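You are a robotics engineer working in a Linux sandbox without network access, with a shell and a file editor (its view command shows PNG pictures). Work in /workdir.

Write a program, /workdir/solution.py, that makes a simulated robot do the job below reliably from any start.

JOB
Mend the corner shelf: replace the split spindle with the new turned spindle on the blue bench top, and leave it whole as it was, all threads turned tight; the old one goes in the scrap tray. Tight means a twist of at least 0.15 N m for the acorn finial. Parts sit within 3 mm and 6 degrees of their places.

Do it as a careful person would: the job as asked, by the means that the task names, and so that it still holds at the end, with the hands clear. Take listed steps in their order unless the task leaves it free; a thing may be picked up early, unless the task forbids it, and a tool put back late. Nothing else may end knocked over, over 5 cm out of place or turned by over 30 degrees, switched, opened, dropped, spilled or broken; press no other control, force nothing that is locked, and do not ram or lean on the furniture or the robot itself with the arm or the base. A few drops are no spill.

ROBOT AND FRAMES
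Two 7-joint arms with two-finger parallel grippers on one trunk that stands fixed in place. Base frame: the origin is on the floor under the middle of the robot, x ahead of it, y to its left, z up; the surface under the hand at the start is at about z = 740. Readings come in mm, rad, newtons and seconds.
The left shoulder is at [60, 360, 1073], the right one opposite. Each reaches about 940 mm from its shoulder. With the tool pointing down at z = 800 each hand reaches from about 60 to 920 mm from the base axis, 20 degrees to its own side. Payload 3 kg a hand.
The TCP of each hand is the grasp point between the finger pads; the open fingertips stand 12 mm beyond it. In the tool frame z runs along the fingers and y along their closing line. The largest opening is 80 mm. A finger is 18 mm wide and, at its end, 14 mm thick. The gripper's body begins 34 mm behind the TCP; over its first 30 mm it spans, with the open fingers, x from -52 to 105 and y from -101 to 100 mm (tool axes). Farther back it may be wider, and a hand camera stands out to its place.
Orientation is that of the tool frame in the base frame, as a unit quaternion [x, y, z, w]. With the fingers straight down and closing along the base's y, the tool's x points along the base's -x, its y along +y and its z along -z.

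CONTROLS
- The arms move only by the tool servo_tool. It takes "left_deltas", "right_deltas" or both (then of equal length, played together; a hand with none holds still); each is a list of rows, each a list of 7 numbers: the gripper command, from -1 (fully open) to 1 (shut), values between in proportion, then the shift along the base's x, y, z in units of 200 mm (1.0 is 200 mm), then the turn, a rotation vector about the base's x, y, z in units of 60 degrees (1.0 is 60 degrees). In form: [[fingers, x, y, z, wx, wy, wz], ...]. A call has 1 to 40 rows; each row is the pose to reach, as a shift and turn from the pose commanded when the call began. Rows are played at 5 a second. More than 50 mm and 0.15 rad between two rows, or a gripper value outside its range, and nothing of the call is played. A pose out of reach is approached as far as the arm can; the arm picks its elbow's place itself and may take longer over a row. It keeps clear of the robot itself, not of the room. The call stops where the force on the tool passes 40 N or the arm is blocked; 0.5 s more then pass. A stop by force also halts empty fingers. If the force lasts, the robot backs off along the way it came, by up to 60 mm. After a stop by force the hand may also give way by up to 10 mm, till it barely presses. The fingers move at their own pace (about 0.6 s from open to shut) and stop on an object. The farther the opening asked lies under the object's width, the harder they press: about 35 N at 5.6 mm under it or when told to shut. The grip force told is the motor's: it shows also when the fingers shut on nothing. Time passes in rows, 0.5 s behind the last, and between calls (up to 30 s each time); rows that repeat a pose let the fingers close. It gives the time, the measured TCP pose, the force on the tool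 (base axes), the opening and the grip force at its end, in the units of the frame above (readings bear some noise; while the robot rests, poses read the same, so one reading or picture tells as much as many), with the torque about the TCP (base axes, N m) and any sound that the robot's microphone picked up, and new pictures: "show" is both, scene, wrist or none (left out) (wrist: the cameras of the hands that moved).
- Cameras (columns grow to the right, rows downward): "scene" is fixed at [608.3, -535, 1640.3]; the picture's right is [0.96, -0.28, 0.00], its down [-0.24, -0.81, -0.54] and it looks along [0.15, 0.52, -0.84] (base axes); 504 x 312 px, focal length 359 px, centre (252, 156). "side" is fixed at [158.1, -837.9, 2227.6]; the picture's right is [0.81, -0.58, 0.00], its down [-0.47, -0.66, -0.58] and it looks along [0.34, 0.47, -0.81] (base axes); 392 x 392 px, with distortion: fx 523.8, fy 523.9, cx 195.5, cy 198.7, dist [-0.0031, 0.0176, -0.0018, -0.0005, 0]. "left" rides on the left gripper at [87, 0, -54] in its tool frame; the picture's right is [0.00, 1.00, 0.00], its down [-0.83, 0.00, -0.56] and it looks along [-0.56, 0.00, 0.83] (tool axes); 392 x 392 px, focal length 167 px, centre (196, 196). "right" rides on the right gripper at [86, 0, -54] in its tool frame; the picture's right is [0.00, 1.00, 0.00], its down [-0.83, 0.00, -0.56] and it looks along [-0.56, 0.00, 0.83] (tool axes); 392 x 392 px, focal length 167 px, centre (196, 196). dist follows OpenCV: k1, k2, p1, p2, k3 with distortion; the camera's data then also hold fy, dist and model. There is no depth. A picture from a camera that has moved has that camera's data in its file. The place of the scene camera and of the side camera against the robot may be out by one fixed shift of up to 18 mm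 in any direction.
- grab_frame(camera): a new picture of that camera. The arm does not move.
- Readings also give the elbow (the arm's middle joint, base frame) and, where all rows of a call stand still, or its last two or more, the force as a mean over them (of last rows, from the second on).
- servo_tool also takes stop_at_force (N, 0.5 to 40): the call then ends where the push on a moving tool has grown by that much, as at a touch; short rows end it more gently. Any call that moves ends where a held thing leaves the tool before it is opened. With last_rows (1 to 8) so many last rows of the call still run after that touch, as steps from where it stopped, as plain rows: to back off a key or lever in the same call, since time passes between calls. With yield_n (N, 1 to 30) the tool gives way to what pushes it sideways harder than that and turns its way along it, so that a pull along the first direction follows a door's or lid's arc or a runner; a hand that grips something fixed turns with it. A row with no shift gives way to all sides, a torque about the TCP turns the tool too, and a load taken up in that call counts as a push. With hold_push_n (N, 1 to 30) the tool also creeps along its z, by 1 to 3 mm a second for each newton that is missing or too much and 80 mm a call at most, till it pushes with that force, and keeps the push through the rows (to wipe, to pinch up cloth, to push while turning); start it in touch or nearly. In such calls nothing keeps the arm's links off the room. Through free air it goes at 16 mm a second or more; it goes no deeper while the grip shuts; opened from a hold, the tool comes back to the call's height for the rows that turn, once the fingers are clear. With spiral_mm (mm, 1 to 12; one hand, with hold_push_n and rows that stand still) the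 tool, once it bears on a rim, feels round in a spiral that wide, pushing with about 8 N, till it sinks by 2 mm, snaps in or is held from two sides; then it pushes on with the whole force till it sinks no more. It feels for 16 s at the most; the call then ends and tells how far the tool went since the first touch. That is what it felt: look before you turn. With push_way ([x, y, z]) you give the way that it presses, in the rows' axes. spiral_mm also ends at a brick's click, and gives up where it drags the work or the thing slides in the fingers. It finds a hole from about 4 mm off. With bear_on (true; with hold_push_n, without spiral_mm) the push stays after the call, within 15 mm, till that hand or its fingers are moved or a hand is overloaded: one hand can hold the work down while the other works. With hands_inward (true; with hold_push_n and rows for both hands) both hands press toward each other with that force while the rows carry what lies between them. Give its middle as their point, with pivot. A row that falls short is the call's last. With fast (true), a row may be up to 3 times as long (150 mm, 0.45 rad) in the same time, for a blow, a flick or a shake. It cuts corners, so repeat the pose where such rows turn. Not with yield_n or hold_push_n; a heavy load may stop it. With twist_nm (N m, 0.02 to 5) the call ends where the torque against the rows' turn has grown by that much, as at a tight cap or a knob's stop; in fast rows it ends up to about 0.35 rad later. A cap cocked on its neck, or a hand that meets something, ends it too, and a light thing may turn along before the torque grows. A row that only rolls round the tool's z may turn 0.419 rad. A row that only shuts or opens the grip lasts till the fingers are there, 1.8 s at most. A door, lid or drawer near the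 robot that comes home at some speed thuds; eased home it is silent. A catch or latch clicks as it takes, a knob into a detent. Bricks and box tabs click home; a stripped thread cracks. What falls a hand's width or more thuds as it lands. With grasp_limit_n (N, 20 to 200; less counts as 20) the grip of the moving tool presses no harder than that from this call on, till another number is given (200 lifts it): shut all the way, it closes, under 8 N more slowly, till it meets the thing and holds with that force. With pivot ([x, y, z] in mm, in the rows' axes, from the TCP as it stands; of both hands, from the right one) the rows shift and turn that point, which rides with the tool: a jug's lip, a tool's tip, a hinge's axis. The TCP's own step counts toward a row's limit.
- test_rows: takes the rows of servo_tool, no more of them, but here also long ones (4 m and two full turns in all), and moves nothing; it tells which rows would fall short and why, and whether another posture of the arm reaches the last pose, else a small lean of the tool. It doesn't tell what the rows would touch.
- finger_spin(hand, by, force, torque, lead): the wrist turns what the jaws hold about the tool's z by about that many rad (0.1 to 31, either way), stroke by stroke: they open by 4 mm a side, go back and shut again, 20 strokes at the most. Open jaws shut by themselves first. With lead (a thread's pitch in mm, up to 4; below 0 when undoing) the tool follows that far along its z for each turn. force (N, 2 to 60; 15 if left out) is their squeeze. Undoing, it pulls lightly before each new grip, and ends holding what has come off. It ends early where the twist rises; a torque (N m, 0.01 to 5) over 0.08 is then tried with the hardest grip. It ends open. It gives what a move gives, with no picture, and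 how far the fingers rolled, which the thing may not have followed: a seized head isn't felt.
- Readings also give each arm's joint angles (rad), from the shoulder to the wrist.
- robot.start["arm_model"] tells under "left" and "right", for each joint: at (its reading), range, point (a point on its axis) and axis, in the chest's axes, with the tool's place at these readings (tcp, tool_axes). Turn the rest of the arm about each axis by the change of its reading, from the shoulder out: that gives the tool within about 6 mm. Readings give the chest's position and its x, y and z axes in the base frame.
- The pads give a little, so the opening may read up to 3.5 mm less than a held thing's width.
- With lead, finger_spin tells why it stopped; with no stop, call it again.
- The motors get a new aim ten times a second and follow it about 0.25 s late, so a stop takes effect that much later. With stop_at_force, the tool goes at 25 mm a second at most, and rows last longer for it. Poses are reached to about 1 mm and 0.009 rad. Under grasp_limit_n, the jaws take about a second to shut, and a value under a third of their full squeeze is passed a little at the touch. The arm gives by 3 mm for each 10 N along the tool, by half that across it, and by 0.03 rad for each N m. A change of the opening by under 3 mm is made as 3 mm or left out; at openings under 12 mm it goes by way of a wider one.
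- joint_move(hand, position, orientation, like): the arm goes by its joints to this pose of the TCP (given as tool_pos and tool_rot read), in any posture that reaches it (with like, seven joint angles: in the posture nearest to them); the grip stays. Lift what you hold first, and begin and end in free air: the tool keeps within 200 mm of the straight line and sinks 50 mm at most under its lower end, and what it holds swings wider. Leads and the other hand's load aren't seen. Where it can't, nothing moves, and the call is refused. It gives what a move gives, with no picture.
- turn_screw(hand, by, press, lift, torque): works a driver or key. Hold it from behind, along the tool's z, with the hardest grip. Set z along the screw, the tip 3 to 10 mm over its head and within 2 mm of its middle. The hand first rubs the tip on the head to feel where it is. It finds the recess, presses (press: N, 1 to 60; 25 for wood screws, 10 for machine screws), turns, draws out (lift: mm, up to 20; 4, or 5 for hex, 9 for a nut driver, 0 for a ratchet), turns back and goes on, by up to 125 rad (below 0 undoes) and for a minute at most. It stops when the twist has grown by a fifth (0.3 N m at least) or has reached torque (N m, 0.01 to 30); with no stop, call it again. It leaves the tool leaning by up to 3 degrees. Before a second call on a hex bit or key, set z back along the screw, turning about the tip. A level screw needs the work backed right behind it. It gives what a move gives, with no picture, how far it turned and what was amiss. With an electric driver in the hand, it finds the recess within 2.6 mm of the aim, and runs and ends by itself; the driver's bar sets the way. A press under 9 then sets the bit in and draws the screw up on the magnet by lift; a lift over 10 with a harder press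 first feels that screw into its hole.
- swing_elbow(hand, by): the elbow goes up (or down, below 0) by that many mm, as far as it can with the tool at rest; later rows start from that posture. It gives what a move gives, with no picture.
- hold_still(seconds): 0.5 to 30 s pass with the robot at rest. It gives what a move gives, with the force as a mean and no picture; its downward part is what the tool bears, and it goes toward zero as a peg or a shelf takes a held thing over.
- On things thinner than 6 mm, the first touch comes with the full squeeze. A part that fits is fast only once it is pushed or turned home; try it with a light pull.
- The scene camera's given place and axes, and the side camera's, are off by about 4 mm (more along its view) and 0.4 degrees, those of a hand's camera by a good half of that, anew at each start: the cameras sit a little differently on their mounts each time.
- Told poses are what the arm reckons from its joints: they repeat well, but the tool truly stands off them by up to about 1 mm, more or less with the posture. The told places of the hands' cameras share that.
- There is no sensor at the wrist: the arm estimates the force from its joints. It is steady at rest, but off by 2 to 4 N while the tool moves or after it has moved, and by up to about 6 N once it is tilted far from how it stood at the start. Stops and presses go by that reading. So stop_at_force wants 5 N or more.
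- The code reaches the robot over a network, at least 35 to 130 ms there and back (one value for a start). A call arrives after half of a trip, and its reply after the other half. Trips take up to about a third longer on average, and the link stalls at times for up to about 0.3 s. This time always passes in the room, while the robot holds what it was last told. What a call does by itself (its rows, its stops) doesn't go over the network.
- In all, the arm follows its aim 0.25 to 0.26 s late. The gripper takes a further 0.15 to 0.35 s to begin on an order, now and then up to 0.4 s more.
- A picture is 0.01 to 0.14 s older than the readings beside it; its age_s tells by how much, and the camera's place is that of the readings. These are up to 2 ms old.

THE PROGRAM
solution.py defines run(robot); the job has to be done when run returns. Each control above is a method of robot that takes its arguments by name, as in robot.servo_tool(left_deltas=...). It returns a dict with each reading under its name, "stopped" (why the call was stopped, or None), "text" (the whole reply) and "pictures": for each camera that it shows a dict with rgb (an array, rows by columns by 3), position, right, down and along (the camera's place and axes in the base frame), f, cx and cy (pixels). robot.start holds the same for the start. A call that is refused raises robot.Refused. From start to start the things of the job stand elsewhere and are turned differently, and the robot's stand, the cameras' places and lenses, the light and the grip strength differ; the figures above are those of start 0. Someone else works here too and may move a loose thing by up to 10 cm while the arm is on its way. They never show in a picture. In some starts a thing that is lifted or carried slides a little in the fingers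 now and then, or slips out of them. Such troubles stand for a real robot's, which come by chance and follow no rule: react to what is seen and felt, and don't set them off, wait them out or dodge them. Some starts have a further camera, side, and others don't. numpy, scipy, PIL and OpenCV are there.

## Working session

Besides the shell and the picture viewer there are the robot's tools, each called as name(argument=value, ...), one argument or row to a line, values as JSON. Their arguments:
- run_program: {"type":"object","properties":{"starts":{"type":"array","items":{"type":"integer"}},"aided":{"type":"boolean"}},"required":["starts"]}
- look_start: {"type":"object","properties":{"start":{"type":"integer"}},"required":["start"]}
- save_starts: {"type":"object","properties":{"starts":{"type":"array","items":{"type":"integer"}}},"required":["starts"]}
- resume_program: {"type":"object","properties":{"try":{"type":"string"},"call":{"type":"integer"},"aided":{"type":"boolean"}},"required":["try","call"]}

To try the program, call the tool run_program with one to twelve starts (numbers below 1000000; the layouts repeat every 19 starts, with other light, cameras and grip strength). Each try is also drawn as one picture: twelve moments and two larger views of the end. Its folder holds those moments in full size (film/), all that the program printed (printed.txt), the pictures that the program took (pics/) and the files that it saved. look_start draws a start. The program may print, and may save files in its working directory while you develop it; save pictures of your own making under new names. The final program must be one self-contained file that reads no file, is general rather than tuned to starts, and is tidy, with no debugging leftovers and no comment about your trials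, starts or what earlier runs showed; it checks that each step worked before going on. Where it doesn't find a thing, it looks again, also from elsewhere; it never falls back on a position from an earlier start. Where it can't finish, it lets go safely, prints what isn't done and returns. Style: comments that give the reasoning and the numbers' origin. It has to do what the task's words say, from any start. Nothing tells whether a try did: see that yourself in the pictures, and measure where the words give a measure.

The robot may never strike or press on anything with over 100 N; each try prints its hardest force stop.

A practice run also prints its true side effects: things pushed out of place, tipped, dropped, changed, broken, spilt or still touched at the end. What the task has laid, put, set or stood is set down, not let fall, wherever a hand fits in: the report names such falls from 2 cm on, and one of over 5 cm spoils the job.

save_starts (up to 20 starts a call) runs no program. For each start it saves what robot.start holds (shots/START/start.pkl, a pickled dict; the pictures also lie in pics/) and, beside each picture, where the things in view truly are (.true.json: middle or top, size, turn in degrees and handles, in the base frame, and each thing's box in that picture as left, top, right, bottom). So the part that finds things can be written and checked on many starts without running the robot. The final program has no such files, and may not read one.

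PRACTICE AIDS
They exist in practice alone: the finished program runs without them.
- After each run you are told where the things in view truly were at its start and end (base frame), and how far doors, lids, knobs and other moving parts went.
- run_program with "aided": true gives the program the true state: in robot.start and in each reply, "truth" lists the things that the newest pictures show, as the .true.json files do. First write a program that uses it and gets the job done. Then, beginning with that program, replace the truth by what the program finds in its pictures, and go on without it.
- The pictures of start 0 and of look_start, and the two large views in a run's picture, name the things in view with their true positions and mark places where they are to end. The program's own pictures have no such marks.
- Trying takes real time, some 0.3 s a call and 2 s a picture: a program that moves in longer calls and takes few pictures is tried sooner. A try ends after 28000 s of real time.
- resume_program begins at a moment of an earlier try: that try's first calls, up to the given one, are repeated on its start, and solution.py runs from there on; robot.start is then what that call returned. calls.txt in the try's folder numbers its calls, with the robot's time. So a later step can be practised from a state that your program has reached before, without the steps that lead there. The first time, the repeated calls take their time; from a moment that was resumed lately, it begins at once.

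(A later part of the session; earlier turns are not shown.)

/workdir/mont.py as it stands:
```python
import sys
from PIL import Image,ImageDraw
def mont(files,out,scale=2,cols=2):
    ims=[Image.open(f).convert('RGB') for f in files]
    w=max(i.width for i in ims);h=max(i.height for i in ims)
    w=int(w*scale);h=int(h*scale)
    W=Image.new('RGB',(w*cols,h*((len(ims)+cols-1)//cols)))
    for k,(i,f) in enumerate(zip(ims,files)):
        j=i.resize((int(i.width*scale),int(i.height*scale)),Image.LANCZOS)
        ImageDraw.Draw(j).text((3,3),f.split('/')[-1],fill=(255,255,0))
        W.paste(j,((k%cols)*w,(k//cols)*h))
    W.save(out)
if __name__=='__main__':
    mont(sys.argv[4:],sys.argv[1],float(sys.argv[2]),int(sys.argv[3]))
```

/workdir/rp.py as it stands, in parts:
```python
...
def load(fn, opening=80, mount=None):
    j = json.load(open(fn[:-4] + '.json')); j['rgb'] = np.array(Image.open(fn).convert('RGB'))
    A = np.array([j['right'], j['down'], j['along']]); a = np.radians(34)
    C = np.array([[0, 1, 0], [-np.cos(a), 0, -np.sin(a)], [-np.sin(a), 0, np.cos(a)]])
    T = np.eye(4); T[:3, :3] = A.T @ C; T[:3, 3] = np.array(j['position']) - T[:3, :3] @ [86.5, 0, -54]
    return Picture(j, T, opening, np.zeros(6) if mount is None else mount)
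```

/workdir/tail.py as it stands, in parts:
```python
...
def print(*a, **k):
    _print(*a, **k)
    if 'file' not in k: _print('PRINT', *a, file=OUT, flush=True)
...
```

run_program(
  starts=[715,716,717,718,719,720,721,722,723,724,725,711],
)

```text
start 715: the program ran to its end; ended at 998 s after 448 calls; force stops 0; side effects: none; picture: runs/073_start715/film.png
truly, at the start (base frame, mm): galleried corner shelf middle [494.0, -142.0, 793.0], turned 127.0 degrees; turned spindle middle [606.0, -122.0, 790.0], turned 127.0 degrees; turned spindle middle [615.0, -360.0, 789.0], turned -90.0 degrees; turned spindle middle [546.0, -43.0, 790.0], turned 127.0 degrees; turned spindle middle [596.0, -191.0, 790.0], turned 127.0 degrees; turned spindle middle [557.0, -220.0, 790.0], turned 127.0 degrees; turned spindle middle [518.0, -250.0, 790.0], turned 127.0 degrees; lower gallery rail middle [575.0, -81.0, 829.0], turned 127.0 degrees; upper gallery rail middle [555.0, -222.0, 829.0], turned -143.0 degrees; acorn finial middle [635.0, -161.0, 857.0], turned 127.0 degrees; acorn finial middle [516.0, -4.0, 857.0], turned 127.0 degrees; acorn finial middle [478.0, -280.0, 857.0], turned 127.0 degrees; split spindle middle [576.0, -82.0, 790.0], turned 127.0 degrees; scrap tray top [615.0, 230.0, 744.0], turned -90.0 degrees; scrap tray middle [615.0, 230.0, 757.0], turned -90.0 degrees
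truly, at the end (base frame, mm): galleried corner shelf middle [493.0, -143.0, 793.0], turned 127.0 degrees; turned spindle middle [605.0, -124.0, 790.0], turned 127.0 degrees; turned spindle middle [575.0, -84.0, 790.0], turned -61.0 degrees; turned spindle middle [546.0, -45.0, 790.0], turned 129.0 degrees; turned spindle middle [595.0, -193.0, 790.0], turned 127.0 degrees; turned spindle middle [556.0, -222.0, 790.0], turned 126.0 degrees; turned spindle middle [517.0, -252.0, 790.0], turned 126.0 degrees; lower gallery rail middle [574.0, -83.0, 829.0], turned 127.0 degrees; upper gallery rail middle [554.0, -224.0, 829.0], turned -143.0 degrees; acorn finial middle [635.0, -163.0, 857.0], turned 161.0 degrees; acorn finial middle [517.0, -6.0, 857.0], turned 153.0 degrees; acorn finial middle [477.0, -281.0, 857.0], turned -100.0 degrees; split spindle middle [605.0, 231.0, 752.0], turned 89.0 degrees; scrap tray top [616.0, 231.0, 744.0], turned -90.0 degrees
The shelf is mended.

start 716: the program ran to its end; ended at 1044 s after 452 calls; force stops 0; side effects: none; picture: runs/073_start716/film.png
truly, at the start (base frame, mm): galleried corner shelf middle [510.0, -259.0, 793.0], turned 158.0 degrees; turned spindle middle [596.0, -185.0, 790.0], turned 158.0 degrees; turned spindle middle [615.0, -460.0, 789.0], turned -90.0 degrees; turned spindle middle [505.0, -147.0, 790.0], turned 158.0 degrees; turned spindle middle [623.0, -249.0, 790.0], turned 158.0 degrees; turned spindle middle [604.0, -295.0, 790.0], turned 158.0 degrees; turned spindle middle [586.0, -340.0, 790.0], turned 158.0 degrees; lower gallery rail middle [549.0, -165.0, 829.0], turned 158.0 degrees; upper gallery rail middle [604.0, -297.0, 829.0], turned -112.0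 degrees; acorn finial middle [642.0, -204.0, 857.0], turned 158.0 degrees; acorn finial middle [460.0, -129.0, 857.0], turned 158.0 degrees; acorn finial middle [567.0, -386.0, 857.0], turned 158.0 degrees; split spindle middle [551.0, -166.0, 790.0], turned 158.0 degrees; scrap tray top [615.0, 130.0, 744.0], turned -90.0 degrees; scrap tray middle [615.0, 130.0, 757.0], turned -90.0 degrees
truly, at the end (base frame, mm): galleried corner shelf middle [505.0, -260.0, 793.0], turned 159.0 degrees; turned spindle middle [590.0, -184.0, 790.0], turned 159.0 degrees; turned spindle middle [545.0, -167.0, 790.0], turned -58.0 degrees; turned spindle middle [499.0, -148.0, 790.0], turned 161.0 degrees; turned spindle middle [618.0, -248.0, 790.0], turned 159.0 degrees; turned spindle middle [600.0, -294.0, 790.0], turned 159.0 degrees; turned spindle middle [582.0, -340.0, 790.0], turned 158.0 degrees; lower gallery rail middle [543.0, -166.0, 829.0], turned 159.0 degrees; upper gallery rail middle [600.0, -296.0, 829.0], turned -111.0 degrees; acorn finial middle [636.0, -203.0, 857.0], turned -177.0 degrees; acorn finial middle [453.0, -130.0, 857.0], turned -169.0 degrees; acorn finial middle [564.0, -386.0, 857.0], turned -126.0 degrees; split spindle middle [613.0, 133.0, 752.0], turned -110.0 degrees; scrap tray top [614.0, 130.0, 744.0], turned -90.0 degrees
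The shelf is mended.

start 717: the program ran to its end; ended at 1028 s after 478 calls; force stops 0; side effects: none; picture: runs/073_start717/film.png
truly, at the start (base frame, mm): galleried corner shelf middle [639.0, 49.0, 793.0], turned 134.0 degrees; turned spindle middle [748.0, 82.0, 790.0], turned 134.0 degrees; turned spindle middle [615.0, -260.0, 789.0], turned -90.0 degrees; turned spindle middle [679.0, 153.0, 790.0], turned 134.0 degrees; turned spindle middle [747.0, 13.0, 790.0], turned 134.0 degrees; turned spindle middle [712.0, -22.0, 790.0], turned 134.0 degrees; turned spindle middle [676.0, -56.0, 790.0], turned 134.0 degrees; lower gallery rail middle [712.0, 119.0, 829.0], turned 134.0 degrees; upper gallery rail middle [710.0, -23.0, 829.0], turned -136.0 degrees; acorn finial middle [782.0, 47.0, 857.0], turned 134.0 degrees; acorn finial middle [645.0, 188.0, 857.0], turned 134.0 degrees; acorn finial middle [641.0, -90.0, 857.0], turned 134.0 degrees; split spindle middle [714.0, 118.0, 790.0], turned 134.0 degrees; scrap tray top [615.0, 330.0, 744.0], turned -90.0 degrees; scrap tray middle [615.0, 330.0, 757.0], turned -90.0 degrees
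truly, at the end (base frame, mm): galleried corner shelf middle [638.0, 46.0, 793.0], turned 132.0 degrees; turned spindle middle [747.0, 75.0, 790.0], turned 132.0 degrees; turned spindle middle [715.0, 112.0, 790.0], turned -97.0 degrees; turned spindle middle [682.0, 148.0, 790.0], turned 133.0 degrees; turned spindle middle [744.0, 6.0, 790.0], turned 132.0 degrees; turned spindle middle [707.0, -27.0, 790.0], turned 132.0 degrees; turned spindle middle [671.0, -60.0, 790.0], turned 132.0 degrees; lower gallery rail middle [713.0, 113.0, 829.0], turned 132.0 degrees; upper gallery rail middle [706.0, -28.0, 829.0], turned -138.0 degrees; acorn finial middle [781.0, 38.0, 857.0], turned 159.0 degrees; acorn finial middle [649.0, 185.0, 857.0], turned 142.0 degrees; acorn finial middle [634.0, -93.0, 857.0], turned -125.0 degrees; split spindle middle [608.0, 320.0, 752.0], turned -20.0 degrees; scrap tray top [616.0, 331.0, 744.0], turned -90.0 degrees
The shelf is mended.

start 718: the program ran to its end; ended at 1034 s after 474 calls; force stops 0; side effects: none; picture: runs/073_start718/film.png
truly, at the start (base frame, mm): galleried corner shelf middle [709.0, -65.0, 793.0], turned 69.0 degrees; turned spindle middle [784.0, -150.0, 790.0], turned 69.0 degrees; turned spindle middle [665.0, -310.0, 789.0], turned -90.0 degrees; turned spindle middle [820.0, -58.0, 790.0], turned 69.0 degrees; turned spindle middle [721.0, -178.0, 790.0], turned 69.0 degrees; turned spindle middle [675.0, -160.0, 790.0], turned 69.0 degrees; turned spindle middle [629.0, -142.0, 790.0], turned 69.0 degrees; lower gallery rail middle [803.0, -102.0, 829.0], turned 69.0 degrees; upper gallery rail middle [673.0, -159.0, 829.0], turned 159.0 degrees; acorn finial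 middle [766.0, -196.0, 857.0], turned 69.0 degrees; acorn finial middle [838.0, -12.0, 857.0], turned 69.0 degrees; acorn finial middle [583.0, -124.0, 857.0], turned 69.0 degrees; split spindle middle [802.0, -104.0, 790.0], turned 69.0 degrees; scrap tray top [665.0, 280.0, 744.0], turned -90.0 degrees; scrap tray middle [665.0, 280.0, 757.0], turned -90.0 degrees
truly, at the end (base frame, mm): galleried corner shelf middle [705.0, -69.0, 793.0], turned 68.0 degrees; turned spindle middle [779.0, -155.0, 790.0], turned 68.0 degrees; turned spindle middle [797.0, -110.0, 790.0], turned -121.0 degrees; turned spindle middle [816.0, -64.0, 790.0], turned 68.0 degrees; turned spindle middle [714.0, -182.0, 790.0], turned 68.0 degrees; turned spindle middle [669.0, -164.0, 790.0], turned 68.0 degrees; turned spindle middle [623.0, -145.0, 790.0], turned 68.0 degrees; lower gallery rail middle [798.0, -108.0, 829.0], turned 68.0 degrees; upper gallery rail middle [667.0, -163.0, 829.0], turned 158.0 degrees; acorn finial middle [760.0, -201.0, 857.0], turned -70.0 degrees; acorn finial middle [835.0, -19.0, 857.0], turned 105.0 degrees; acorn finial middle [578.0, -126.0, 857.0], turned -82.0 degrees; split spindle middle [661.0, 279.0, 752.0], turned 120.0 degrees; scrap tray top [665.0, 280.0, 744.0], turned -90.0 degrees
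The shelf is mended.

start 719: the program ran to its end; ended at 1050 s after 470 calls; force stops 0; side effects: none; picture: runs/073_start719/film.png
truly, at the start (base frame, mm): galleried corner shelf middle [467.0, -102.0, 793.0], turned 98.0 degrees; turned spindle middle [574.0, -138.0, 790.0], turned 98.0 degrees; turned spindle middle [615.0, -260.0, 789.0], turned -90.0 degrees; turned spindle middle [560.0, -41.0, 790.0], turned 98.0 degrees; turned spindle middle [533.0, -194.0, 790.0], turned 98.0 degrees; turned spindle middle [484.0, -201.0, 790.0], turned 98.0 degrees; turned spindle middle [435.0, -208.0, 790.0], turned 98.0 degrees; lower gallery rail middle [567.0, -88.0, 829.0], turned 98.0 degrees; upper gallery rail middle [482.0, -202.0, 829.0], turned -172.0 degrees; acorn finial middle [582.0, -187.0, 857.0], turned 98.0 degrees; acorn finial middle [553.0, 8.0, 857.0], turned 98.0 degrees; acorn finial middle [387.0, -216.0, 857.0], turned 98.0 degrees; split spindle middle [567.0, -89.0, 790.0], turned 98.0 degrees; scrap tray top [562.0, 165.0, 744.0], turned 99.0 degrees; scrap tray middle [562.0, 165.0, 757.0], turned 99.0 degrees; shelf leaflet middle [888.0, 16.0, 873.0], turned -89.0 degrees
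truly, at the end (base frame, mm): galleried corner shelf middle [466.0, -99.0, 793.0], turned 97.0 degrees; turned spindle middle [573.0, -139.0, 790.0], turned 97.0 degrees; turned spindle middle [567.0, -90.0, 790.0], turned -72.0 degrees; turned spindle middle [561.0, -41.0, 790.0], turned 96.0 degrees; turned spindle middle [529.0, -194.0, 790.0], turned 95.0 degrees; turned spindle middle [480.0, -199.0, 790.0], turned 96.0 degrees; turned spindle middle [432.0, -205.0, 790.0], turned 96.0 degrees; lower gallery rail middle [567.0, -88.0, 829.0], turned 97.0 degrees; upper gallery rail middle [479.0, -200.0, 829.0], turned -173.0 degrees; acorn finial middle [578.0, -188.0, 857.0], turned 148.0 degrees; acorn finial middle [555.0, 8.0, 857.0], turned 128.0 degrees; acorn finial middle [383.0, -211.0, 857.0], turned 93.0 degrees; split spindle middle [562.0, 180.0, 751.0], turned -95.0 degrees; scrap tray top [562.0, 165.0, 744.0], turned 99.0 degrees
Trying to take off the upper rail: the upper rail slipped out of the fingers
The shelf is mended.

start 720: the program ran to its end; ended at 1092 s after 482 calls; force stops 0; side effects: none; picture: runs/073_start720/film.png
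truly, at the start (base frame, mm): galleried corner shelf middle [443.0, -137.0, 793.0], turned 87.0 degrees; turned spindle middle [541.0, -194.0, 790.0], turned 87.0 degrees; turned spindle middle [615.0, -360.0, 789.0], turned -90.0 degrees; turned spindle middle [546.0, -96.0, 790.0], turned 87.0 degrees; turned spindle middle [490.0, -241.0, 790.0], turned 87.0 degrees; turned spindle middle [440.0, -238.0, 790.0], turned 87.0 degrees; turned spindle middle [391.0, -236.0, 790.0], turned 87.0 degrees; lower gallery rail middle [544.0, -143.0, 829.0], turned 87.0 degrees; upper gallery rail middle [438.0, -238.0, 829.0], turned 177.0 degrees; acorn finial middle [539.0, -244.0, 857.0], turned 87.0 degrees; acorn finial middle [549.0, -47.0, 857.0], turned 87.0 degrees; acorn finial middle [342.0, -233.0, 857.0], turned 87.0 degrees; split spindle middle [544.0, -145.0, 790.0], turned 87.0 degrees; scrap tray top [648.0, 118.0, 744.0], turned 83.0 degrees; scrap tray middle [648.0, 118.0, 757.0], turned 83.0 degrees
truly, at the end (base frame, mm): galleried corner shelf middle [439.0, -138.0, 793.0], turned 86.0 degrees; turned spindle middle [536.0, -196.0, 790.0], turned 88.0 degrees; turned spindle middle [540.0, -147.0, 790.0], turned -69.0 degrees; turned spindle middle [543.0, -98.0, 790.0], turned 88.0 degrees; turned spindle middle [484.0, -242.0, 790.0], turned 86.0 degrees; turned spindle middle [435.0, -239.0, 790.0], turned 86.0 degrees; turned spindle middle [386.0, -235.0, 790.0], turned 86.0 degrees; lower gallery rail middle [539.0, -144.0, 829.0], turned 86.0 degrees; upper gallery rail middle [433.0, -238.0, 829.0], turned 176.0 degrees; acorn finial middle [533.0, -246.0, 857.0], turned -102.0 degrees; acorn finial middle [546.0, -49.0, 857.0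], turned 99.0 degrees; acorn finial middle [336.0, -232.0, 857.0], turned -41.0 degrees; split spindle middle [643.0, 123.0, 752.0], turned 70.0 degrees; scrap tray top [648.0, 119.0, 744.0], turned 83.0 degrees
The shelf is mended.

start 721: the program ran to its end; ended at 1185 s after 538 calls; force stops 0; side effects: none; picture: runs/073_start721/film.png
truly, at the start (base frame, mm): galleried corner shelf middle [572.0, -107.0, 793.0], turned 107.0 degrees; turned spindle middle [684.0, -127.0, 790.0], turned 107.0 degrees; turned spindle middle [715.0, -360.0, 789.0], turned -90.0 degrees; turned spindle middle [655.0, -33.0, 790.0], turned 107.0 degrees; turned spindle middle [652.0, -188.0, 790.0], turned 107.0 degrees; turned spindle middle [605.0, -203.0, 790.0], turned 107.0 degrees; turned spindle middle [558.0, -217.0, 790.0], turned 107.0 degrees; lower gallery rail middle [669.0, -78.0, 829.0], turned 107.0 degrees; upper gallery rail middle [603.0, -203.0, 829.0], turned -163.0 degrees; acorn finial middle [699.0, -174.0, 857.0], turned 107.0 degrees; acorn finial middle [640.0, 14.0, 857.0], turned 107.0 degrees; acorn finial middle [511.0, -232.0, 857.0], turned 107.0 degrees; split spindle middle [670.0, -80.0, 790.0], turned 107.0 degrees; scrap tray top [715.0, 230.0, 744.0], turned -90.0 degrees; scrap tray middle [715.0, 230.0, 757.0], turned -90.0 degrees
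truly, at the end (base frame, mm): galleried corner shelf middle [584.0, -149.0, 793.0], turned 107.0 degrees; turned spindle middle [696.0, -169.0, 790.0], turned 106.0 degrees; turned spindle middle [682.0, -122.0, 790.0], turned -91.0 degrees; turned spindle middle [667.0, -75.0, 790.0], turned 107.0 degrees; turned spindle middle [663.0, -231.0, 790.0], turned 105.0 degrees; turned spindle middle [616.0, -245.0, 790.0], turned 103.0 degrees; turned spindle middle [569.0, -260.0, 790.0], turned 103.0 degrees; lower gallery rail middle [681.0, -120.0, 829.0], turned 107.0 degrees; upper gallery rail middle [615.0, -246.0, 829.0], turned -163.0 degrees; acorn finial middle [711.0, -216.0, 857.0], turned 75.0 degrees; acorn finial middle [653.0, -28.0, 857.0], turned 118.0 degrees; acorn finial middle [522.0, -274.0, 857.0], turned 173.0 degrees; split spindle middle [717.0, 221.0, 752.0], turned 111.0 degrees; scrap tray top [715.0, 231.0, 744.0], turned -90.0 degrees
Trying to take off the third finial: the third finial still holds on to the shelf
Trying to take off the third finial: a finial can't be turned
Trying to take off the third finial: a finial can't be turned
Trying to fit the upper rail: the upper rail slipped out of the fingers
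The shelf is mended.

start 722: the program ran to its end; ended at 1013 s after 468 calls; force stops 0; side effects: none; picture: runs/073_start722/film.png
truly, at the start (base frame, mm): galleried corner shelf middle [727.0, -126.0, 793.0], turned 96.0 degrees; turned spindle middle [833.0, -167.0, 790.0], turned 96.0 degrees; turned spindle middle [715.0, -360.0, 789.0], turned -90.0 degrees; turned spindle middle [823.0, -69.0, 790.0], turned 96.0 degrees; turned spindle middle [790.0, -221.0, 790.0], turned 96.0 degrees; turned spindle middle [741.0, -226.0, 790.0], turned 96.0 degrees; turned spindle middle [692.0, -231.0, 790.0], turned 96.0 degrees; lower gallery rail middle [828.0, -116.0, 829.0], turned 96.0 degrees; upper gallery rail middle [739.0, -226.0, 829.0], turned -174.0 degrees; acorn finial middle [839.0, -216.0, 857.0], turned 96.0 degrees; acorn finial middle [818.0, -20.0, 857.0], turned 96.0 degrees; acorn finial middle [643.0, -237.0, 857.0], turned 96.0 degrees; split spindle middle [828.0, -118.0, 790.0], turned 96.0 degrees; scrap tray top [715.0, 230.0, 744.0], turned -90.0 degrees; scrap tray middle [715.0, 230.0, 757.0], turned -90.0 degrees
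truly, at the end (base frame, mm): galleried corner shelf middle [726.0, -114.0, 793.0], turned 93.0 degrees; turned spindle middle [829.0, -160.0, 790.0], turned 93.0 degrees; turned spindle middle [827.0, -111.0, 790.0], turned -103.0 degrees; turned spindle middle [824.0, -62.0, 790.0], turned 94.0 degrees; turned spindle middle [783.0, -212.0, 790.0], turned 93.0 degrees; turned spindle middle [733.0, -215.0, 790.0], turned 92.0 degrees; turned spindle middle [684.0, -217.0, 790.0], turned 92.0 degrees; lower gallery rail middle [827.0, -109.0, 829.0], turned 93.0 degrees; upper gallery rail middle [732.0, -215.0, 829.0], turned -177.0 degrees; acorn finial middle [832.0, -210.0, 857.0], turned -81.0 degrees; acorn finial middle [822.0, -13.0, 857.0], turned 149.0 degrees; acorn finial middle [635.0, -220.0, 857.0], turned -107.0 degrees; split spindle middle [716.0, 220.0, 751.0], turned 110.0 degrees; scrap tray top [716.0, 231.0, 744.0], turned -90.0 degrees
The shelf is mended.

start 723: the program ran to its end; ended at 980 s after 438 calls; force stops 0; side effects: none; picture: runs/073_start723/film.png
truly, at the start (base frame, mm): galleried corner shelf middle [561.0, -96.0, 793.0], turned 111.0 degrees; turned spindle middle [674.0, -108.0, 790.0], turned 111.0 degrees; turned spindle middle [615.0, -360.0, 789.0], turned -90.0 degrees; turned spindle middle [638.0, -16.0, 790.0], turned 111.0 degrees; turned spindle middle [646.0, -171.0, 790.0], turned 111.0 degrees; turned spindle middle [600.0, -189.0, 790.0], turned 111.0 degrees; turned spindle middle [554.0, -207.0, 790.0], turned 111.0 degrees; lower gallery rail middle [656.0, -60.0, 829.0], turned 111.0 degrees; upper gallery rail middle [598.0, -190.0, 829.0], turned -159.0 degrees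; acorn finial middle [692.0, -154.0, 857.0], turned 111.0 degrees; acorn finial middle [620.0, 30.0, 857.0], turned 111.0 degrees; acorn finial middle [508.0, -225.0, 857.0], turned 111.0 degrees; split spindle middle [656.0, -62.0, 790.0], turned 111.0 degrees; scrap tray top [615.0, 230.0, 744.0], turned -90.0 degrees; scrap tray middle [615.0, 230.0, 757.0], turned -90.0 degrees; shelf leaflet middle [925.0, -209.0, 873.0], turned -102.0 degrees
truly, at the end (base frame, mm): galleried corner shelf middle [557.0, -91.0, 793.0], turned 112.0 degrees; turned spindle middle [670.0, -102.0, 790.0], turned 112.0 degrees; turned spindle middle [652.0, -56.0, 790.0], turned -70.0 degrees; turned spindle middle [633.0, -11.0, 790.0], turned 112.0 degrees; turned spindle middle [642.0, -166.0, 790.0], turned 111.0 degrees; turned spindle middle [596.0, -184.0, 790.0], turned 111.0 degrees; turned spindle middle [551.0, -202.0, 790.0], turned 110.0 degrees; lower gallery rail middle [651.0, -54.0, 829.0], turned 112.0 degrees; upper gallery rail middle [595.0, -185.0, 829.0], turned -158.0 degrees; acorn finial middle [688.0, -148.0, 857.0], turned -53.0 degrees; acorn finial middle [615.0, 35.0, 857.0], turned 157.0 degrees; acorn finial middle [505.0, -221.0, 857.0], turned 110.0 degrees; split spindle middle [612.0, 234.0, 752.0], turned 81.0 degrees; scrap tray top [616.0, 230.0, 744.0], turned -90.0 degrees
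The shelf is mended.

start 724: the program ran to its end; ended at 1180 s after 550 calls; force stops 0; side effects: none; picture: runs/073_start724/film.png
truly, at the start (base frame, mm): galleried corner shelf middle [675.0, -81.0, 793.0], turned -176.0 degrees; turned spindle middle [720.0, 23.0, 790.0], turned -176.0 degrees; turned spindle middle [615.0, -260.0, 789.0], turned -90.0 degrees; turned spindle middle [622.0, 17.0, 790.0], turned -176.0 degrees; turned spindle middle [773.0, -22.0, 790.0], turned -176.0 degrees; turned spindle middle [776.0, -72.0, 790.0], turned -176.0 degrees; turned spindle middle [779.0, -121.0, 790.0], turned -176.0 degrees; lower gallery rail middle [669.0, 20.0, 829.0], turned -176.0 degrees; upper gallery rail middle [776.0, -74.0, 829.0], turned -86.0 degrees; acorn finial middle [769.0, 27.0, 857.0], turned -176.0 degrees; acorn finial middle [573.0, 14.0, 857.0], turned -176.0 degrees; acorn finial middle [782.0, -170.0, 857.0], turned -176.0 degrees; split spindle middle [671.0, 20.0, 790.0], turned -176.0 degrees; scrap tray top [620.0, 154.0, 744.0], turned -20.0 degrees; scrap tray middle [620.0, 154.0, 757.0], turned -20.0 degrees
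truly, at the end (base frame, mm): galleried corner shelf middle [676.0, -86.0, 793.0], turned -175.0 degrees; turned spindle middle [718.0, 19.0, 790.0], turned -174.0 degrees; turned spindle middle [669.0, 15.0, 790.0], turned -70.0 degrees; turned spindle middle [620.0, 11.0, 790.0], turned -174.0 degrees; turned spindle middle [772.0, -25.0, 790.0], turned -176.0 degrees; turned spindle middle [776.0, -74.0, 790.0], turned -176.0 degrees; turned spindle middle [780.0, -123.0, 790.0], turned -176.0 degrees; lower gallery rail middle [667.0, 15.0, 829.0], turned -175.0 degrees; upper gallery rail middle [776.0, -76.0, 829.0], turned -85.0 degrees; acorn finial middle [767.0, 24.0, 857.0], turned 8.0 degrees; acorn finial middle [571.0, 6.0, 857.0], turned -146.0 degrees; acorn finial middle [785.0, -172.0, 857.0], turned -82.0 degrees; split spindle middle [608.0, 164.0, 752.0], turned 60.0 degrees; scrap tray top [620.0, 155.0, 744.0], turned -20.0 degrees
Trying to take off the corner finial: the corner finial slipped out of the fingers
The shelf is mended.

start 725: the program ran to its end; ended at 1054 s after 457 calls; force stops 0; side effects: none; picture: runs/073_start725/film.png
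truly, at the start (base frame, mm): galleried corner shelf middle [466.0, 11.0, 793.0], turned 163.0 degrees; turned spindle middle [546.0, 92.0, 790.0], turned 163.0 degrees; turned spindle middle [615.0, -260.0, 789.0], turned -90.0 degrees; turned spindle middle [452.0, 121.0, 790.0], turned 163.0 degrees; turned spindle middle [578.0, 31.0, 790.0], turned 163.0 degrees; turned spindle middle [564.0, -16.0, 790.0], turned 163.0 degrees; turned spindle middle [549.0, -64.0, 790.0], turned 163.0 degrees; lower gallery rail middle [497.0, 107.0, 829.0], turned 163.0 degrees; upper gallery rail middle [563.0, -18.0, 829.0], turned -107.0 degrees; acorn finial middle [593.0, 78.0, 857.0], turned 163.0 degrees; acorn finial middle [405.0, 136.0, 857.0], turned 163.0 degrees; acorn finial middle [535.0, -111.0, 857.0], turned 163.0 degrees; split spindle middle [499.0, 107.0, 790.0], turned 163.0 degrees; scrap tray top [615.0, 330.0, 744.0], turned -90.0 degrees; shelf leaflet middle [896.0, 4.0, 873.0], turned -80.0 degrees; scrap tray middle [615.0, 330.0, 757.0], turned -90.0 degrees
truly, at the end (base frame, mm): galleried corner shelf middle [466.0, 8.0, 793.0], turned 164.0 degrees; turned spindle middle [544.0, 91.0, 790.0], turned 165.0 degrees; turned spindle middle [497.0, 104.0, 790.0], turned -67.0 degrees; turned spindle middle [450.0, 118.0, 790.0], turned 165.0 degrees; turned spindle middle [577.0, 29.0, 790.0], turned 164.0 degrees; turned spindle middle [563.0, -18.0, 790.0], turned 164.0 degrees; turned spindle middle [550.0, -65.0, 790.0], turned 164.0 degrees; lower gallery rail middle [495.0, 105.0, 829.0], turned 164.0 degrees; upper gallery rail middle [563.0, -19.0, 829.0], turned -106.0 degrees; acorn finial middle [591.0, 77.0, 857.0], turned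 171.0 degrees; acorn finial middle [402.0, 132.0, 857.0], turned -140.0 degrees; acorn finial middle [536.0, -113.0, 857.0], turned -103.0 degrees; split spindle middle [613.0, 318.0, 752.0], turned -20.0 degrees; scrap tray top [616.0, 331.0, 744.0], turned -90.0 degrees
The shelf is mended.

start 711: the program ran to its end; ended at 1240 s after 594 calls; force stops 0; side effects: none; picture: runs/073_start711/film.png
truly, at the start (base frame, mm): galleried corner shelf middle [499.0, -57.0, 793.0], turned 142.0 degrees; turned spindle middle [602.0, -10.0, 790.0], turned 142.0 degrees; turned spindle middle [615.0, -310.0, 789.0], turned -90.0 degrees; turned spindle middle [525.0, 51.0, 790.0], turned 142.0 degrees; turned spindle middle [610.0, -79.0, 790.0], turned 142.0 degrees; turned spindle middle [580.0, -118.0, 790.0], turned 142.0 degrees; turned spindle middle [549.0, -157.0, 790.0], turned 142.0 degrees; lower gallery rail middle [562.0, 22.0, 829.0], turned 142.0 degrees; upper gallery rail middle [579.0, -119.0, 829.0], turned -128.0 degrees; acorn finial middle [641.0, -40.0, 857.0], turned 142.0 degrees; acorn finial middle [486.0, 81.0, 857.0], turned 142.0 degrees; acorn finial middle [519.0, -195.0, 857.0], turned 142.0 degrees; split spindle middle [563.0, 21.0, 790.0], turned 142.0 degrees; scrap tray top [615.0, 280.0, 744.0], turned -90.0 degrees; scrap tray middle [615.0, 280.0, 757.0], turned -90.0 degrees
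truly, at the end (base frame, mm): galleried corner shelf middle [491.0, -60.0, 793.0], turned 141.0 degrees; turned spindle middle [595.0, -15.0, 790.0], turned 142.0 degrees; turned spindle middle [557.0, 17.0, 790.0], turned -62.0 degrees; turned spindle middle [519.0, 48.0, 790.0], turned 141.0 degrees; turned spindle middle [602.0, -84.0, 790.0], turned 140.0 degrees; turned spindle middle [570.0, -122.0, 790.0], turned 140.0 degrees; turned spindle middle [540.0, -161.0, 790.0], turned 140.0 degrees; lower gallery rail middle [555.0, 18.0, 829.0], turned 141.0 degrees; upper gallery rail middle [569.0, -124.0, 829.0], turned -129.0 degrees; acorn finial middle [633.0, -46.0, 857.0], turned 175.0 degrees; acorn finial middle [481.0, 79.0, 857.0], turned 176.0 degrees; acorn finial middle [508.0, -198.0, 857.0], turned 173.0 degrees; split spindle middle [610.0, 280.0, 752.0], turned 110.0 degrees; scrap tray top [615.0, 281.0, 744.0], turned -90.0 degrees
Trying to take off the upper rail: the upper rail slipped out of the fingers
Trying to fit the upper rail: the upper rail doesn't sit in the fingers as it should
Trying to fit the upper rail: the right hand can't get to [404. 289. 884.]
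The shelf is mended.
```

```bash
cd /workdir && sed -n 1,3p runs/073_start721/calls.txt | cut -c1-300; awk 'NR>=95 && NR<=185' runs/073_start721/calls.txt | cut -c1-260
```

```text
1 1.7 s joint_move
2 3.4 s joint_move
3 5.4 s servo_tool
95 254.1 s grab_frame
96 255.0 s servo_tool
97 257.6 s servo_tool
98 258.6 s servo_tool
99 259.6 s servo_tool
100 260.8 s servo_tool
101 262.5 s servo_tool
102 263.7 s servo_tool
103 264.9 s servo_tool
104 272.5 s servo_tool
105 280.1 s servo_tool
106 287.8 s servo_tool
107 295.3 s servo_tool
108 302.6 s servo_tool
109 310.0 s servo_tool
110 317.4 s servo_tool
111 321.6 s servo_tool
112 322.9 s servo_tool
113 324.2 s servo_tool
114 324.3 s grab_frame
115 326.2 s servo_tool
116 327.4 s servo_tool
117 328.7 s servo_tool
118 333.7 s servo_tool
119 338.5 s servo_tool
120 338.5 s grab_frame
121 339.5 s servo_tool
122 342.0 s servo_tool
123 343.0 s servo_tool
124 344.0 s servo_tool
125 345.0 s servo_tool
126 346.7 s servo_tool
127 348.5 s servo_tool
128 349.7 s servo_tool
129 351.1 s servo_tool
130 355.0 s servo_tool
131 356.2 s servo_tool
132 361.2 s servo_tool
133 362.6 s servo_tool
134 362.7 s grab_frame
135 366.4 s servo_tool
136 366.5 s grab_frame
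137 371.9 s servo_tool
138 371.9 s grab_frame
139 373.1 s servo_tool
140 375.7 s servo_tool
141 376.6 s servo_tool
142 377.6 s servo_tool
143 378.6 s servo_tool
144 380.3 s servo_tool
145 382.0 s servo_tool
146 383.2 s servo_tool
147 384.4 s servo_tool
148 388.0 s servo_tool
149 389.4 s servo_tool
150 394.4 s servo_tool
151 396.1 s servo_tool
152 396.2 s grab_frame
153 400.0 s servo_tool
154 400.1 s grab_frame
155 405.6 s servo_tool
156 405.6 s grab_frame
157 407.0 s servo_tool
158 409.6 s servo_tool
159 410.6 s servo_tool
160 411.6 s servo_tool
161 412.5 s servo_tool
162 414.2 s servo_tool
163 416.0 s servo_tool
164 417.2 s servo_tool
165 418.4 s servo_tool
166 425.9 s servo_tool
167 430.5 s servo_tool
168 431.8 s servo_tool
169 433.2 s servo_tool
170 433.2 s grab_frame
171 434.8 s servo_tool
172 436.3 s servo_tool
173 438.4 s servo_tool
174 440.0 s servo_tool
175 440.1 s grab_frame
176 445.6 s servo_tool
177 448.6 s servo_tool
178 449.8 s servo_tool
179 451.6 s servo_tool
180 453.8 s servo_tool
181 453.8 s grab_frame
182 454.8 s servo_tool
183 457.4 s servo_tool
184 458.4 s servo_tool
185 459.4 s servo_tool
```

View /workdir/runs/073_start721/film.png

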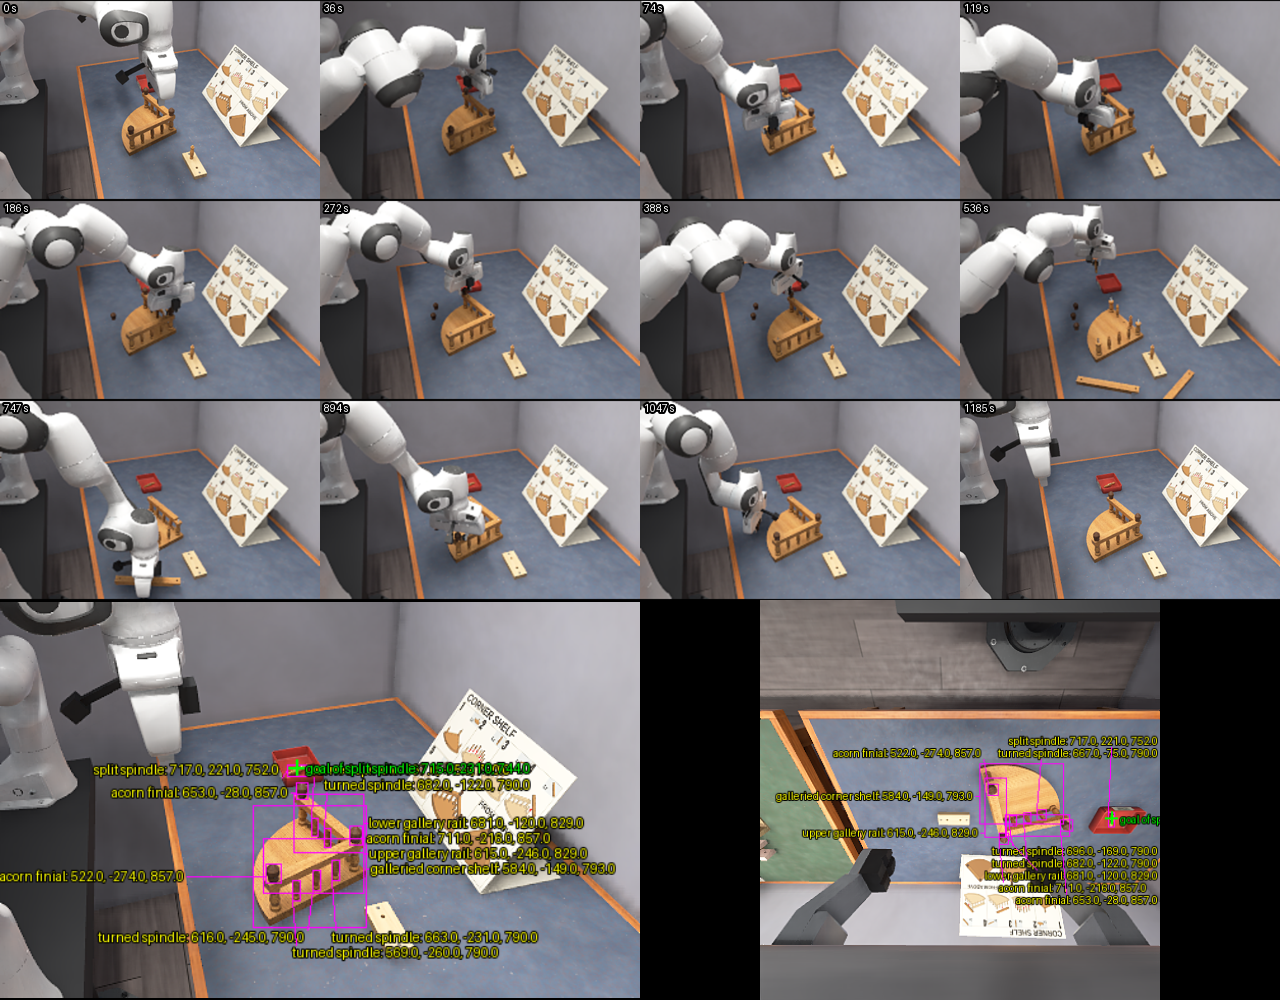

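```bash
cd /workdir && ls runs/073_start721/pics/*.png | head -45 | tr '\n' ' '; cat insp.py | head -40; cat rp.py | head -50; cat mkdev.sh; python - <<'E'
import json,glob
for f in sorted(glob.glob('runs/073_start721/pics/*_right.json'))[:36]:
    d=json.load(open(f)); print(f[-14:], {k:d[k] for k in d if k in('position','age_s')})
E
```

```text
runs/073_start721/pics/000_left.png runs/073_start721/pics/000_right.png runs/073_start721/pics/000_scene.png runs/073_start721/pics/000_side.png runs/073_start721/pics/005_right.png runs/073_start721/pics/006_right.png runs/073_start721/pics/009_right.png runs/073_start721/pics/011_right.png runs/073_start721/pics/014_right.png runs/073_start721/pics/016_right.png runs/073_start721/pics/019_right.png runs/073_start721/pics/022_right.png runs/073_start721/pics/025_right.png runs/073_start721/pics/027_right.png runs/073_start721/pics/030_right.png runs/073_start721/pics/034_right.png runs/073_start721/pics/065_right.png runs/073_start721/pics/073_right.png runs/073_start721/pics/082_right.png runs/073_start721/pics/107_right.png runs/073_start721/pics/115_right.png runs/073_start721/pics/124_right.png runs/073_start721/pics/146_right.png runs/073_start721/pics/153_right.png runs/073_start721/pics/168_right.png runs/073_start721/pics/171_right.png runs/073_start721/pics/173_right.png runs/073_start721/pics/188_right.png runs/073_start721/pics/190_right.png runs/073_start721/pics/192_right.png runs/073_start721/pics/208_right.png runs/073_start721/pics/213_right.png runs/073_start721/pics/219_right.png runs/073_start721/pics/227_right.png runs/073_start721/pics/232_right.png runs/073_start721/pics/239_right.png runs/073_start721/pics/247_right.png runs/073_start721/pics/253_right.png runs/073_start721/pics/260_right.png runs/073_start721/pics/262_right.png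 runs/073_start721/pics/270_right.png runs/073_start721/pics/278_right.png runs/073_start721/pics/280_right.png runs/073_start721/pics/285_right.png runs/073_start721/pics/287_right.png "collect the four-view inspections of clean runs"
import sys, pickle, os
from rp import *
from multiprocessing import Pool
class R: start={}
VIEWS=[((SPAN / 2, 30, 152), -np.pi / 2), ((30, SPAN / 2, 152), np.pi),((SPAN / 2, 10, 170), np.pi / 2), ((10, SPAN / 2, 170), 0)]
def tool(fn):
    j = json.load(open(fn[:-4] + '.json'))
    A = np.array([j['right'], j['down'], j['along']]); a = np.radians(34)
    C = np.array([[0, 1, 0], [-np.cos(a), 0, -np.sin(a)], [-np.sin(a), 0, np.cos(a)]])
    T = np.eye(4); T[:3, :3] = A.T @ C; T[:3, 3] = np.array(j['position']) - T[:3, :3] @ [86.5, 0, -54]; return T
def job_for(n):
    job=Job(R); job.things=[job.shelf]+job.spindles+(job.rails+job.finials)[:n]; return job
def one(run):
    fs=sorted(glob.glob(run+'/pics/*_right.png'),key=lambda f:int(os.path.basename(f).split('_')[0])); Ts=[tool(f) for f in fs]
    out=[]; mount=np.zeros(6); k=0
    while k<len(fs)-3:
        z=sorted(T[2,3] for T in Ts[k:k+4])
        if (np.abs(np.array(z)-[896,896,910,910])<[7,7,3,3]).all():
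            pics=[load(f,80,mount) for f in fs[k:k+4]]
            cands=[T@inv(tool_pose(*v)) for T in Ts[k:k+4] for v in VIEWS if (T[2,3]>905)==(v[0][2]>160)]
            S=max(cands,key=lambda c:sum(np.exp(-gap(c,d)/20) for d in cands)); S=pose(*S[:2,3],740,yaw_of(S))
            best=None
            for n in ((5,) if not out else (0,1,2,5)):
                job=job_for(n); job.shelf.place=S
                W,m=fit(job.scene(job.shelf)[0],S,pics,calibrate=not out)
                if best is None or m>best[0]: best=(m,n,W)
            out.append((fs[k:k+4],mount.copy(),*best)); k+=4
        else: k+=1
    return run,out
if __name__=='__main__':
    runs=[r for p in sys.argv[1:] for r in sorted(glob.glob(f'runs/{p}_*'))]
    with Pool(os.cpu_count()) as p: res=dict(p.map(one,runs))
    pickle.dump(res,open('/tmp/insp.pkl','wb'))
    for r,o in res.items(): print(r,[(round(x[2],2),x[3]) for x in o])
"pictures of a clean run, rebuilt from its png and json files"
import json, glob, numpy as np
from PIL import Image
from mend import *
np.set_printoptions(precision=2, suppress=True, linewidth=200)
def load(fn, opening=80, mount=None):
    j = json.load(open(fn[:-4] + '.json')); j['rgb'] = np.array(Image.open(fn).convert('RGB'))
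    A = np.array([j['right'], j['down'], j['along']]); a = np.radians(34)
    C = np.array([[0, 1, 0], [-np.cos(a), 0, -np.sin(a)], [-np.sin(a), 0, np.cos(a)]])
    T = np.eye(4); T[:3, :3] = A.T @ C; T[:3, 3] = np.array(j['position']) - T[:3, :3] @ [86.5, 0, -54]
    return Picture(j, T, opening, np.zeros(6) if mount is None else mount)
#!/bin/bash
# usage: [EXTRA=file] mkdev.sh STOP [run step]   -> development solution.py
cd /workdir && ./build.sh
R=None
if [ -n "$2" ]; then C=$(grep "^STEP $3 " runs/$2/out.txt | awk '{print $4}'); R="('$2',$3,$C)"; echo "resume call $C"; fi
(cat mend.py tail.py $EXTRA; echo "STOP=${1:-0}; RESUME=$R") > solution.py
python -c "import solution"
000_right.json {'position': [475.2, -397.5, 1175.2], 'age_s': 0.046}
005_right.json {'position': [387.7, -238.6, 1193.4], 'age_s': 0.036}
006_right.json {'position': [387.4, -238.2, 1193.7], 'age_s': 0.042}
009_right.json {'position': [443.3, 23.9, 1194.8], 'age_s': 0.049}
011_right.json {'position': [521.3, 57.0, 1193.8], 'age_s': 0.025}
014_right.json {'position': [387.2, -238.6, 1194.0], 'age_s': 0.043}
016_right.json {'position': [465.6, -376.6, 1193.6], 'age_s': 0.05}
019_right.json {'position': [318.0, -414.4, 1193.4], 'age_s': 0.034}
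022_right.json {'position': [568.5, -93.8, 953.8], 'age_s': 0.052}
025_right.json {'position': [557.2, -114.9, 954.2], 'age_s': 0.026}
027_right.json {'position': [625.0, -276.2, 964.0], 'age_s': 0.034}
030_right.json {'position': [739.4, -58.1, 964.0], 'age_s': 0.041}
034_right.json {'position': [515.6, -148.2, 959.5], 'age_s': 0.02}
065_right.json {'position': [569.1, -172.2, 930.5], 'age_s': 0.033}
073_right.json {'position': [550.3, -43.7, 974.9], 'age_s': 0.046}
082_right.json {'position': [702.8, -89.5, 959.1], 'age_s': 0.035}
107_right.json {'position': [757.5, -114.6, 930.3], 'age_s': 0.031}
115_right.json {'position': [573.7, 32.3, 975.2], 'age_s': 0.041}
124_right.json {'position': [615.8, 96.4, 959.9], 'age_s': 0.033}
146_right.json {'position': [673.2, 89.5, 931.2], 'age_s': 0.02}
153_right.json {'position': [614.1, 97.1, 966.4], 'age_s': 0.037}
168_right.json {'position': [613.6, 96.7, 965.8], 'age_s': 0.03}
171_right.json {'position': [372.7, -214.2, 1193.9], 'age_s': 0.028}
173_right.json {'position': [625.0, 77.2, 965.9], 'age_s': 0.045}
188_right.json {'position': [625.2, 76.5, 967.1], 'age_s': 0.022}
190_right.json {'position': [377.4, -225.9, 1193.1], 'age_s': 0.026}
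192_right.json {'position': [638.7, 57.3, 966.6], 'age_s': 0.03}
208_right.json {'position': [698.7, 45.5, 932.6], 'age_s': 0.044}
213_right.json {'position': [548.7, -32.3, 945.8], 'age_s': 0.046}
219_right.json {'position': [708.7, -216.3, 938.5], 'age_s': 0.036}
227_right.json {'position': [705.9, -216.5, 902.1], 'age_s': 0.024}
232_right.json {'position': [598.4, -468.6, 940.2], 'age_s': 0.029}
239_right.json {'position': [711.1, -207.9, 937.4], 'age_s': 0.04}
247_right.json {'position': [710.8, -208.6, 901.6], 'age_s': 0.035}
253_right.json {'position': [650.7, -569.3, 940.6], 'age_s': 0.05}
260_right.json {'position': [640.6, -195.5, 922.3], 'age_s': 0.045}
```

```bash
cd /workdir && P=runs/073_start721/pics; python mont.py pics/m1.png 1.2 4 $P/107_right.png $P/124_right.png $P/146_right.png $P/153_right.png $P/168_right.png $P/173_right.png $P/188_right.png $P/192_right.png $P/208_right.png; cat tail.py | head -80
```

```text
# ---- development harness (not part of the program)
import sys, time, pickle, traceback
sys.path.insert(0, '/workdir')
from dev import Rec, extra
from dims import shelf_from
np.set_printoptions(precision=2, suppress=True, linewidth=220)
OUT = None
def log(*a): _print(*a, file=OUT, flush=True)
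class Rec2(Rec):
    n = 0
    def _put(s, n, k, v):
        Rec._put(s, n, k, v)
        if n == 'start': return
        Rec2.n += 1
        if n != 'grab_frame':
            side = 'left' if 'left_deltas' in k or k.get('hand') == 'left' else 'right'
            o = {a: b for a, b in k.items() if 'deltas' not in a and a != 'hand'}
            log(f"   .{Rec2.n} {v['clock']:.0f}s {side[0]} {len(k.get(side+'_deltas',[]))}", v[side+'_tool_pos'], 'q3', v[side+'_joint angles'][2], 'q7', v[side+'_joint angles'][6], 'F', v[side+'_ft_force'], 'w', v[side+'_grip_width'], v[side+'_gripper_force'], o or '', ' | '.join(x for x in extra(v).split(' | ') if 'so far' not in x)[:150])
        else: Rec2.truth = v.get('truth')
def kind(shape):
    for n, s in (('shelf', BOARD), ('acorn', FINIAL), ('spindle', SPINDLE), ('rail', LOWER_RAIL), ('block', BLOCK), ('tray', TRAY)):
        if shape[0][1].shape == s[0][1].shape and shape[0][0] == s[0][0]: return n
def err(shape, W, T):
    k = kind(shape)
    if not T or W is None: return ''
    try:
        if k == 'shelf':
            o, a, R = shelf_from(T); S = pose(*o, 740, a); c = [65, 65, 0]
            return np.r_[(moved(W, c) - moved(S, c))[:2], np.degrees(wrapped(yaw_of(W) - a))]
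        c = moved(W, {'acorn': (0, 0, 19), 'spindle': (0, 0, 38), 'rail': (2, 0, 9), 'block': (0, 0, 49), 'tray': (0, 0, 17)}[k])
        t = min((t for t in T if {'block': 'spindle'}.get(k, k) in t['name'] and 'centre' in t), key=lambda t: np.linalg.norm(c - t['centre']))
        return c - t['centre'], 'tilt', round(float(np.degrees(np.arccos(np.clip(W[2, 2], -1, 1)))), 1), t['tilt']
    except Exception: return '?'
_fit, _search, _hunt, _look, _blemish, _attempt = fit, search, hunt, Hand.look, blemish, Job.attempt
DEPTH = [0]; FITS = None
small = lambda ps: [(l, p.astype(np.float32)) for l, p in ps]
def fit(shape, start, pictures, others=(), freedom=ON_BENCH, axes=None, **k):
    mount = pictures[0].mount.copy()
    W, m = _fit(shape, start, pictures, others, freedom, axes, **k)
    if not DEPTH[0]:
        held = axes is not None and np.allclose(axes[:3, 3], pictures[0].tool[:3, 3])
        pickle.dump(([p.n for p in pictures], small(shape), start, small(others), freedom, axes, k, mount, W, m), FITS); FITS.flush()
        log(f"  fit@{pictures[0].n}", 'held' if held else '', kind(shape), round(m, 2), (inv(pictures[0].tool) @ W)[:3, 3] if held else np.r_[W[:3, 3], np.degrees(yaw_of(W))], 'err', err(shape, W, pictures[0].truth),
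            pictures[0].mount * [1, 1, 1, 1e3, 1e3, 1e3] if k.get('calibrate') else '')
    return W, m
def search(shape, picture, *a, **k):
    DEPTH[0] += 1
    try: W, m = _search(shape, picture, *a, **k)
    finally: DEPTH[0] -= 1
    log(f"  search@{picture.n}", kind(shape), round(m, 2), None if W is None else np.r_[W[:3, 3], np.degrees(yaw_of(W))], 'err', err(shape, W, picture.truth))
    return W, m
def hunt(part, pictures, centre, radius, others, *a, **k):
    DEPTH[0] += 1; t = time.time()
    try: W, m = _hunt(part, pictures, centre, radius, others, *a, **k)
    finally: DEPTH[0] -= 1
    with open('hunts.pkl', 'ab') as f: pickle.dump(([p.n for p in pictures], part.name, JOB.all.index(part), centre, radius, pictures[0].mount.copy(), snapshot(JOB), W, m), f)
    log(f"  hunt@{pictures[0].n}", part.name, round(m, 2), None if W is None else np.r_[W[:3, 3], np.degrees(yaw_of(W))], 'err', err(part.shape, W, sum((p.truth or [] for p in pictures), [])), f'{time.time()-t:.0f}s')
    return W, m
_pinpoint = pinpoint
def pinpoint(piece, picture):
    s = _pinpoint(piece, picture); log(f"  pinpoint@{picture.n}", s[:2, 3]); return s
def blemish(picture, spindle, others):
    b = _blemish(picture, spindle, others)
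    if b: log(f"  blemish@{picture.n}", spindle[:2, 3].round(), round(b, 3))
    return b
def look(self):
    p = _look(self); p.n = Rec2.n - N0; p.truth = Rec2.truth
    if self.load and p.truth:
        t = min((t for t in p.truth if 'centre' in t), key=lambda t: np.linalg.norm(p.tool[:3, 3] - t['centre']) + 1e3 * (self.load.name.split()[-1] not in t['name']))
        log(f'  inhand@{p.n}', t['name'], moved(inv(p.tool), t['centre']).round(1), 'tilt', t.get('tilt'))
    return p
Hand.look = look
def snapshot(self):
    def enc(v):
        if isinstance(v, (Thing, Hand)): return ('ref', self.all.index(v))
        if isinstance(v, list) and v and isinstance(v[0], Thing): return ('refs', [self.all.index(t) for t in v])
        return v
    return [{a: enc(v) for a, v in vars(o).items() if a not in ('robot', 'reply', 'all', 'shape', 'face', 'rest')} for o in self.all + [self]]
```

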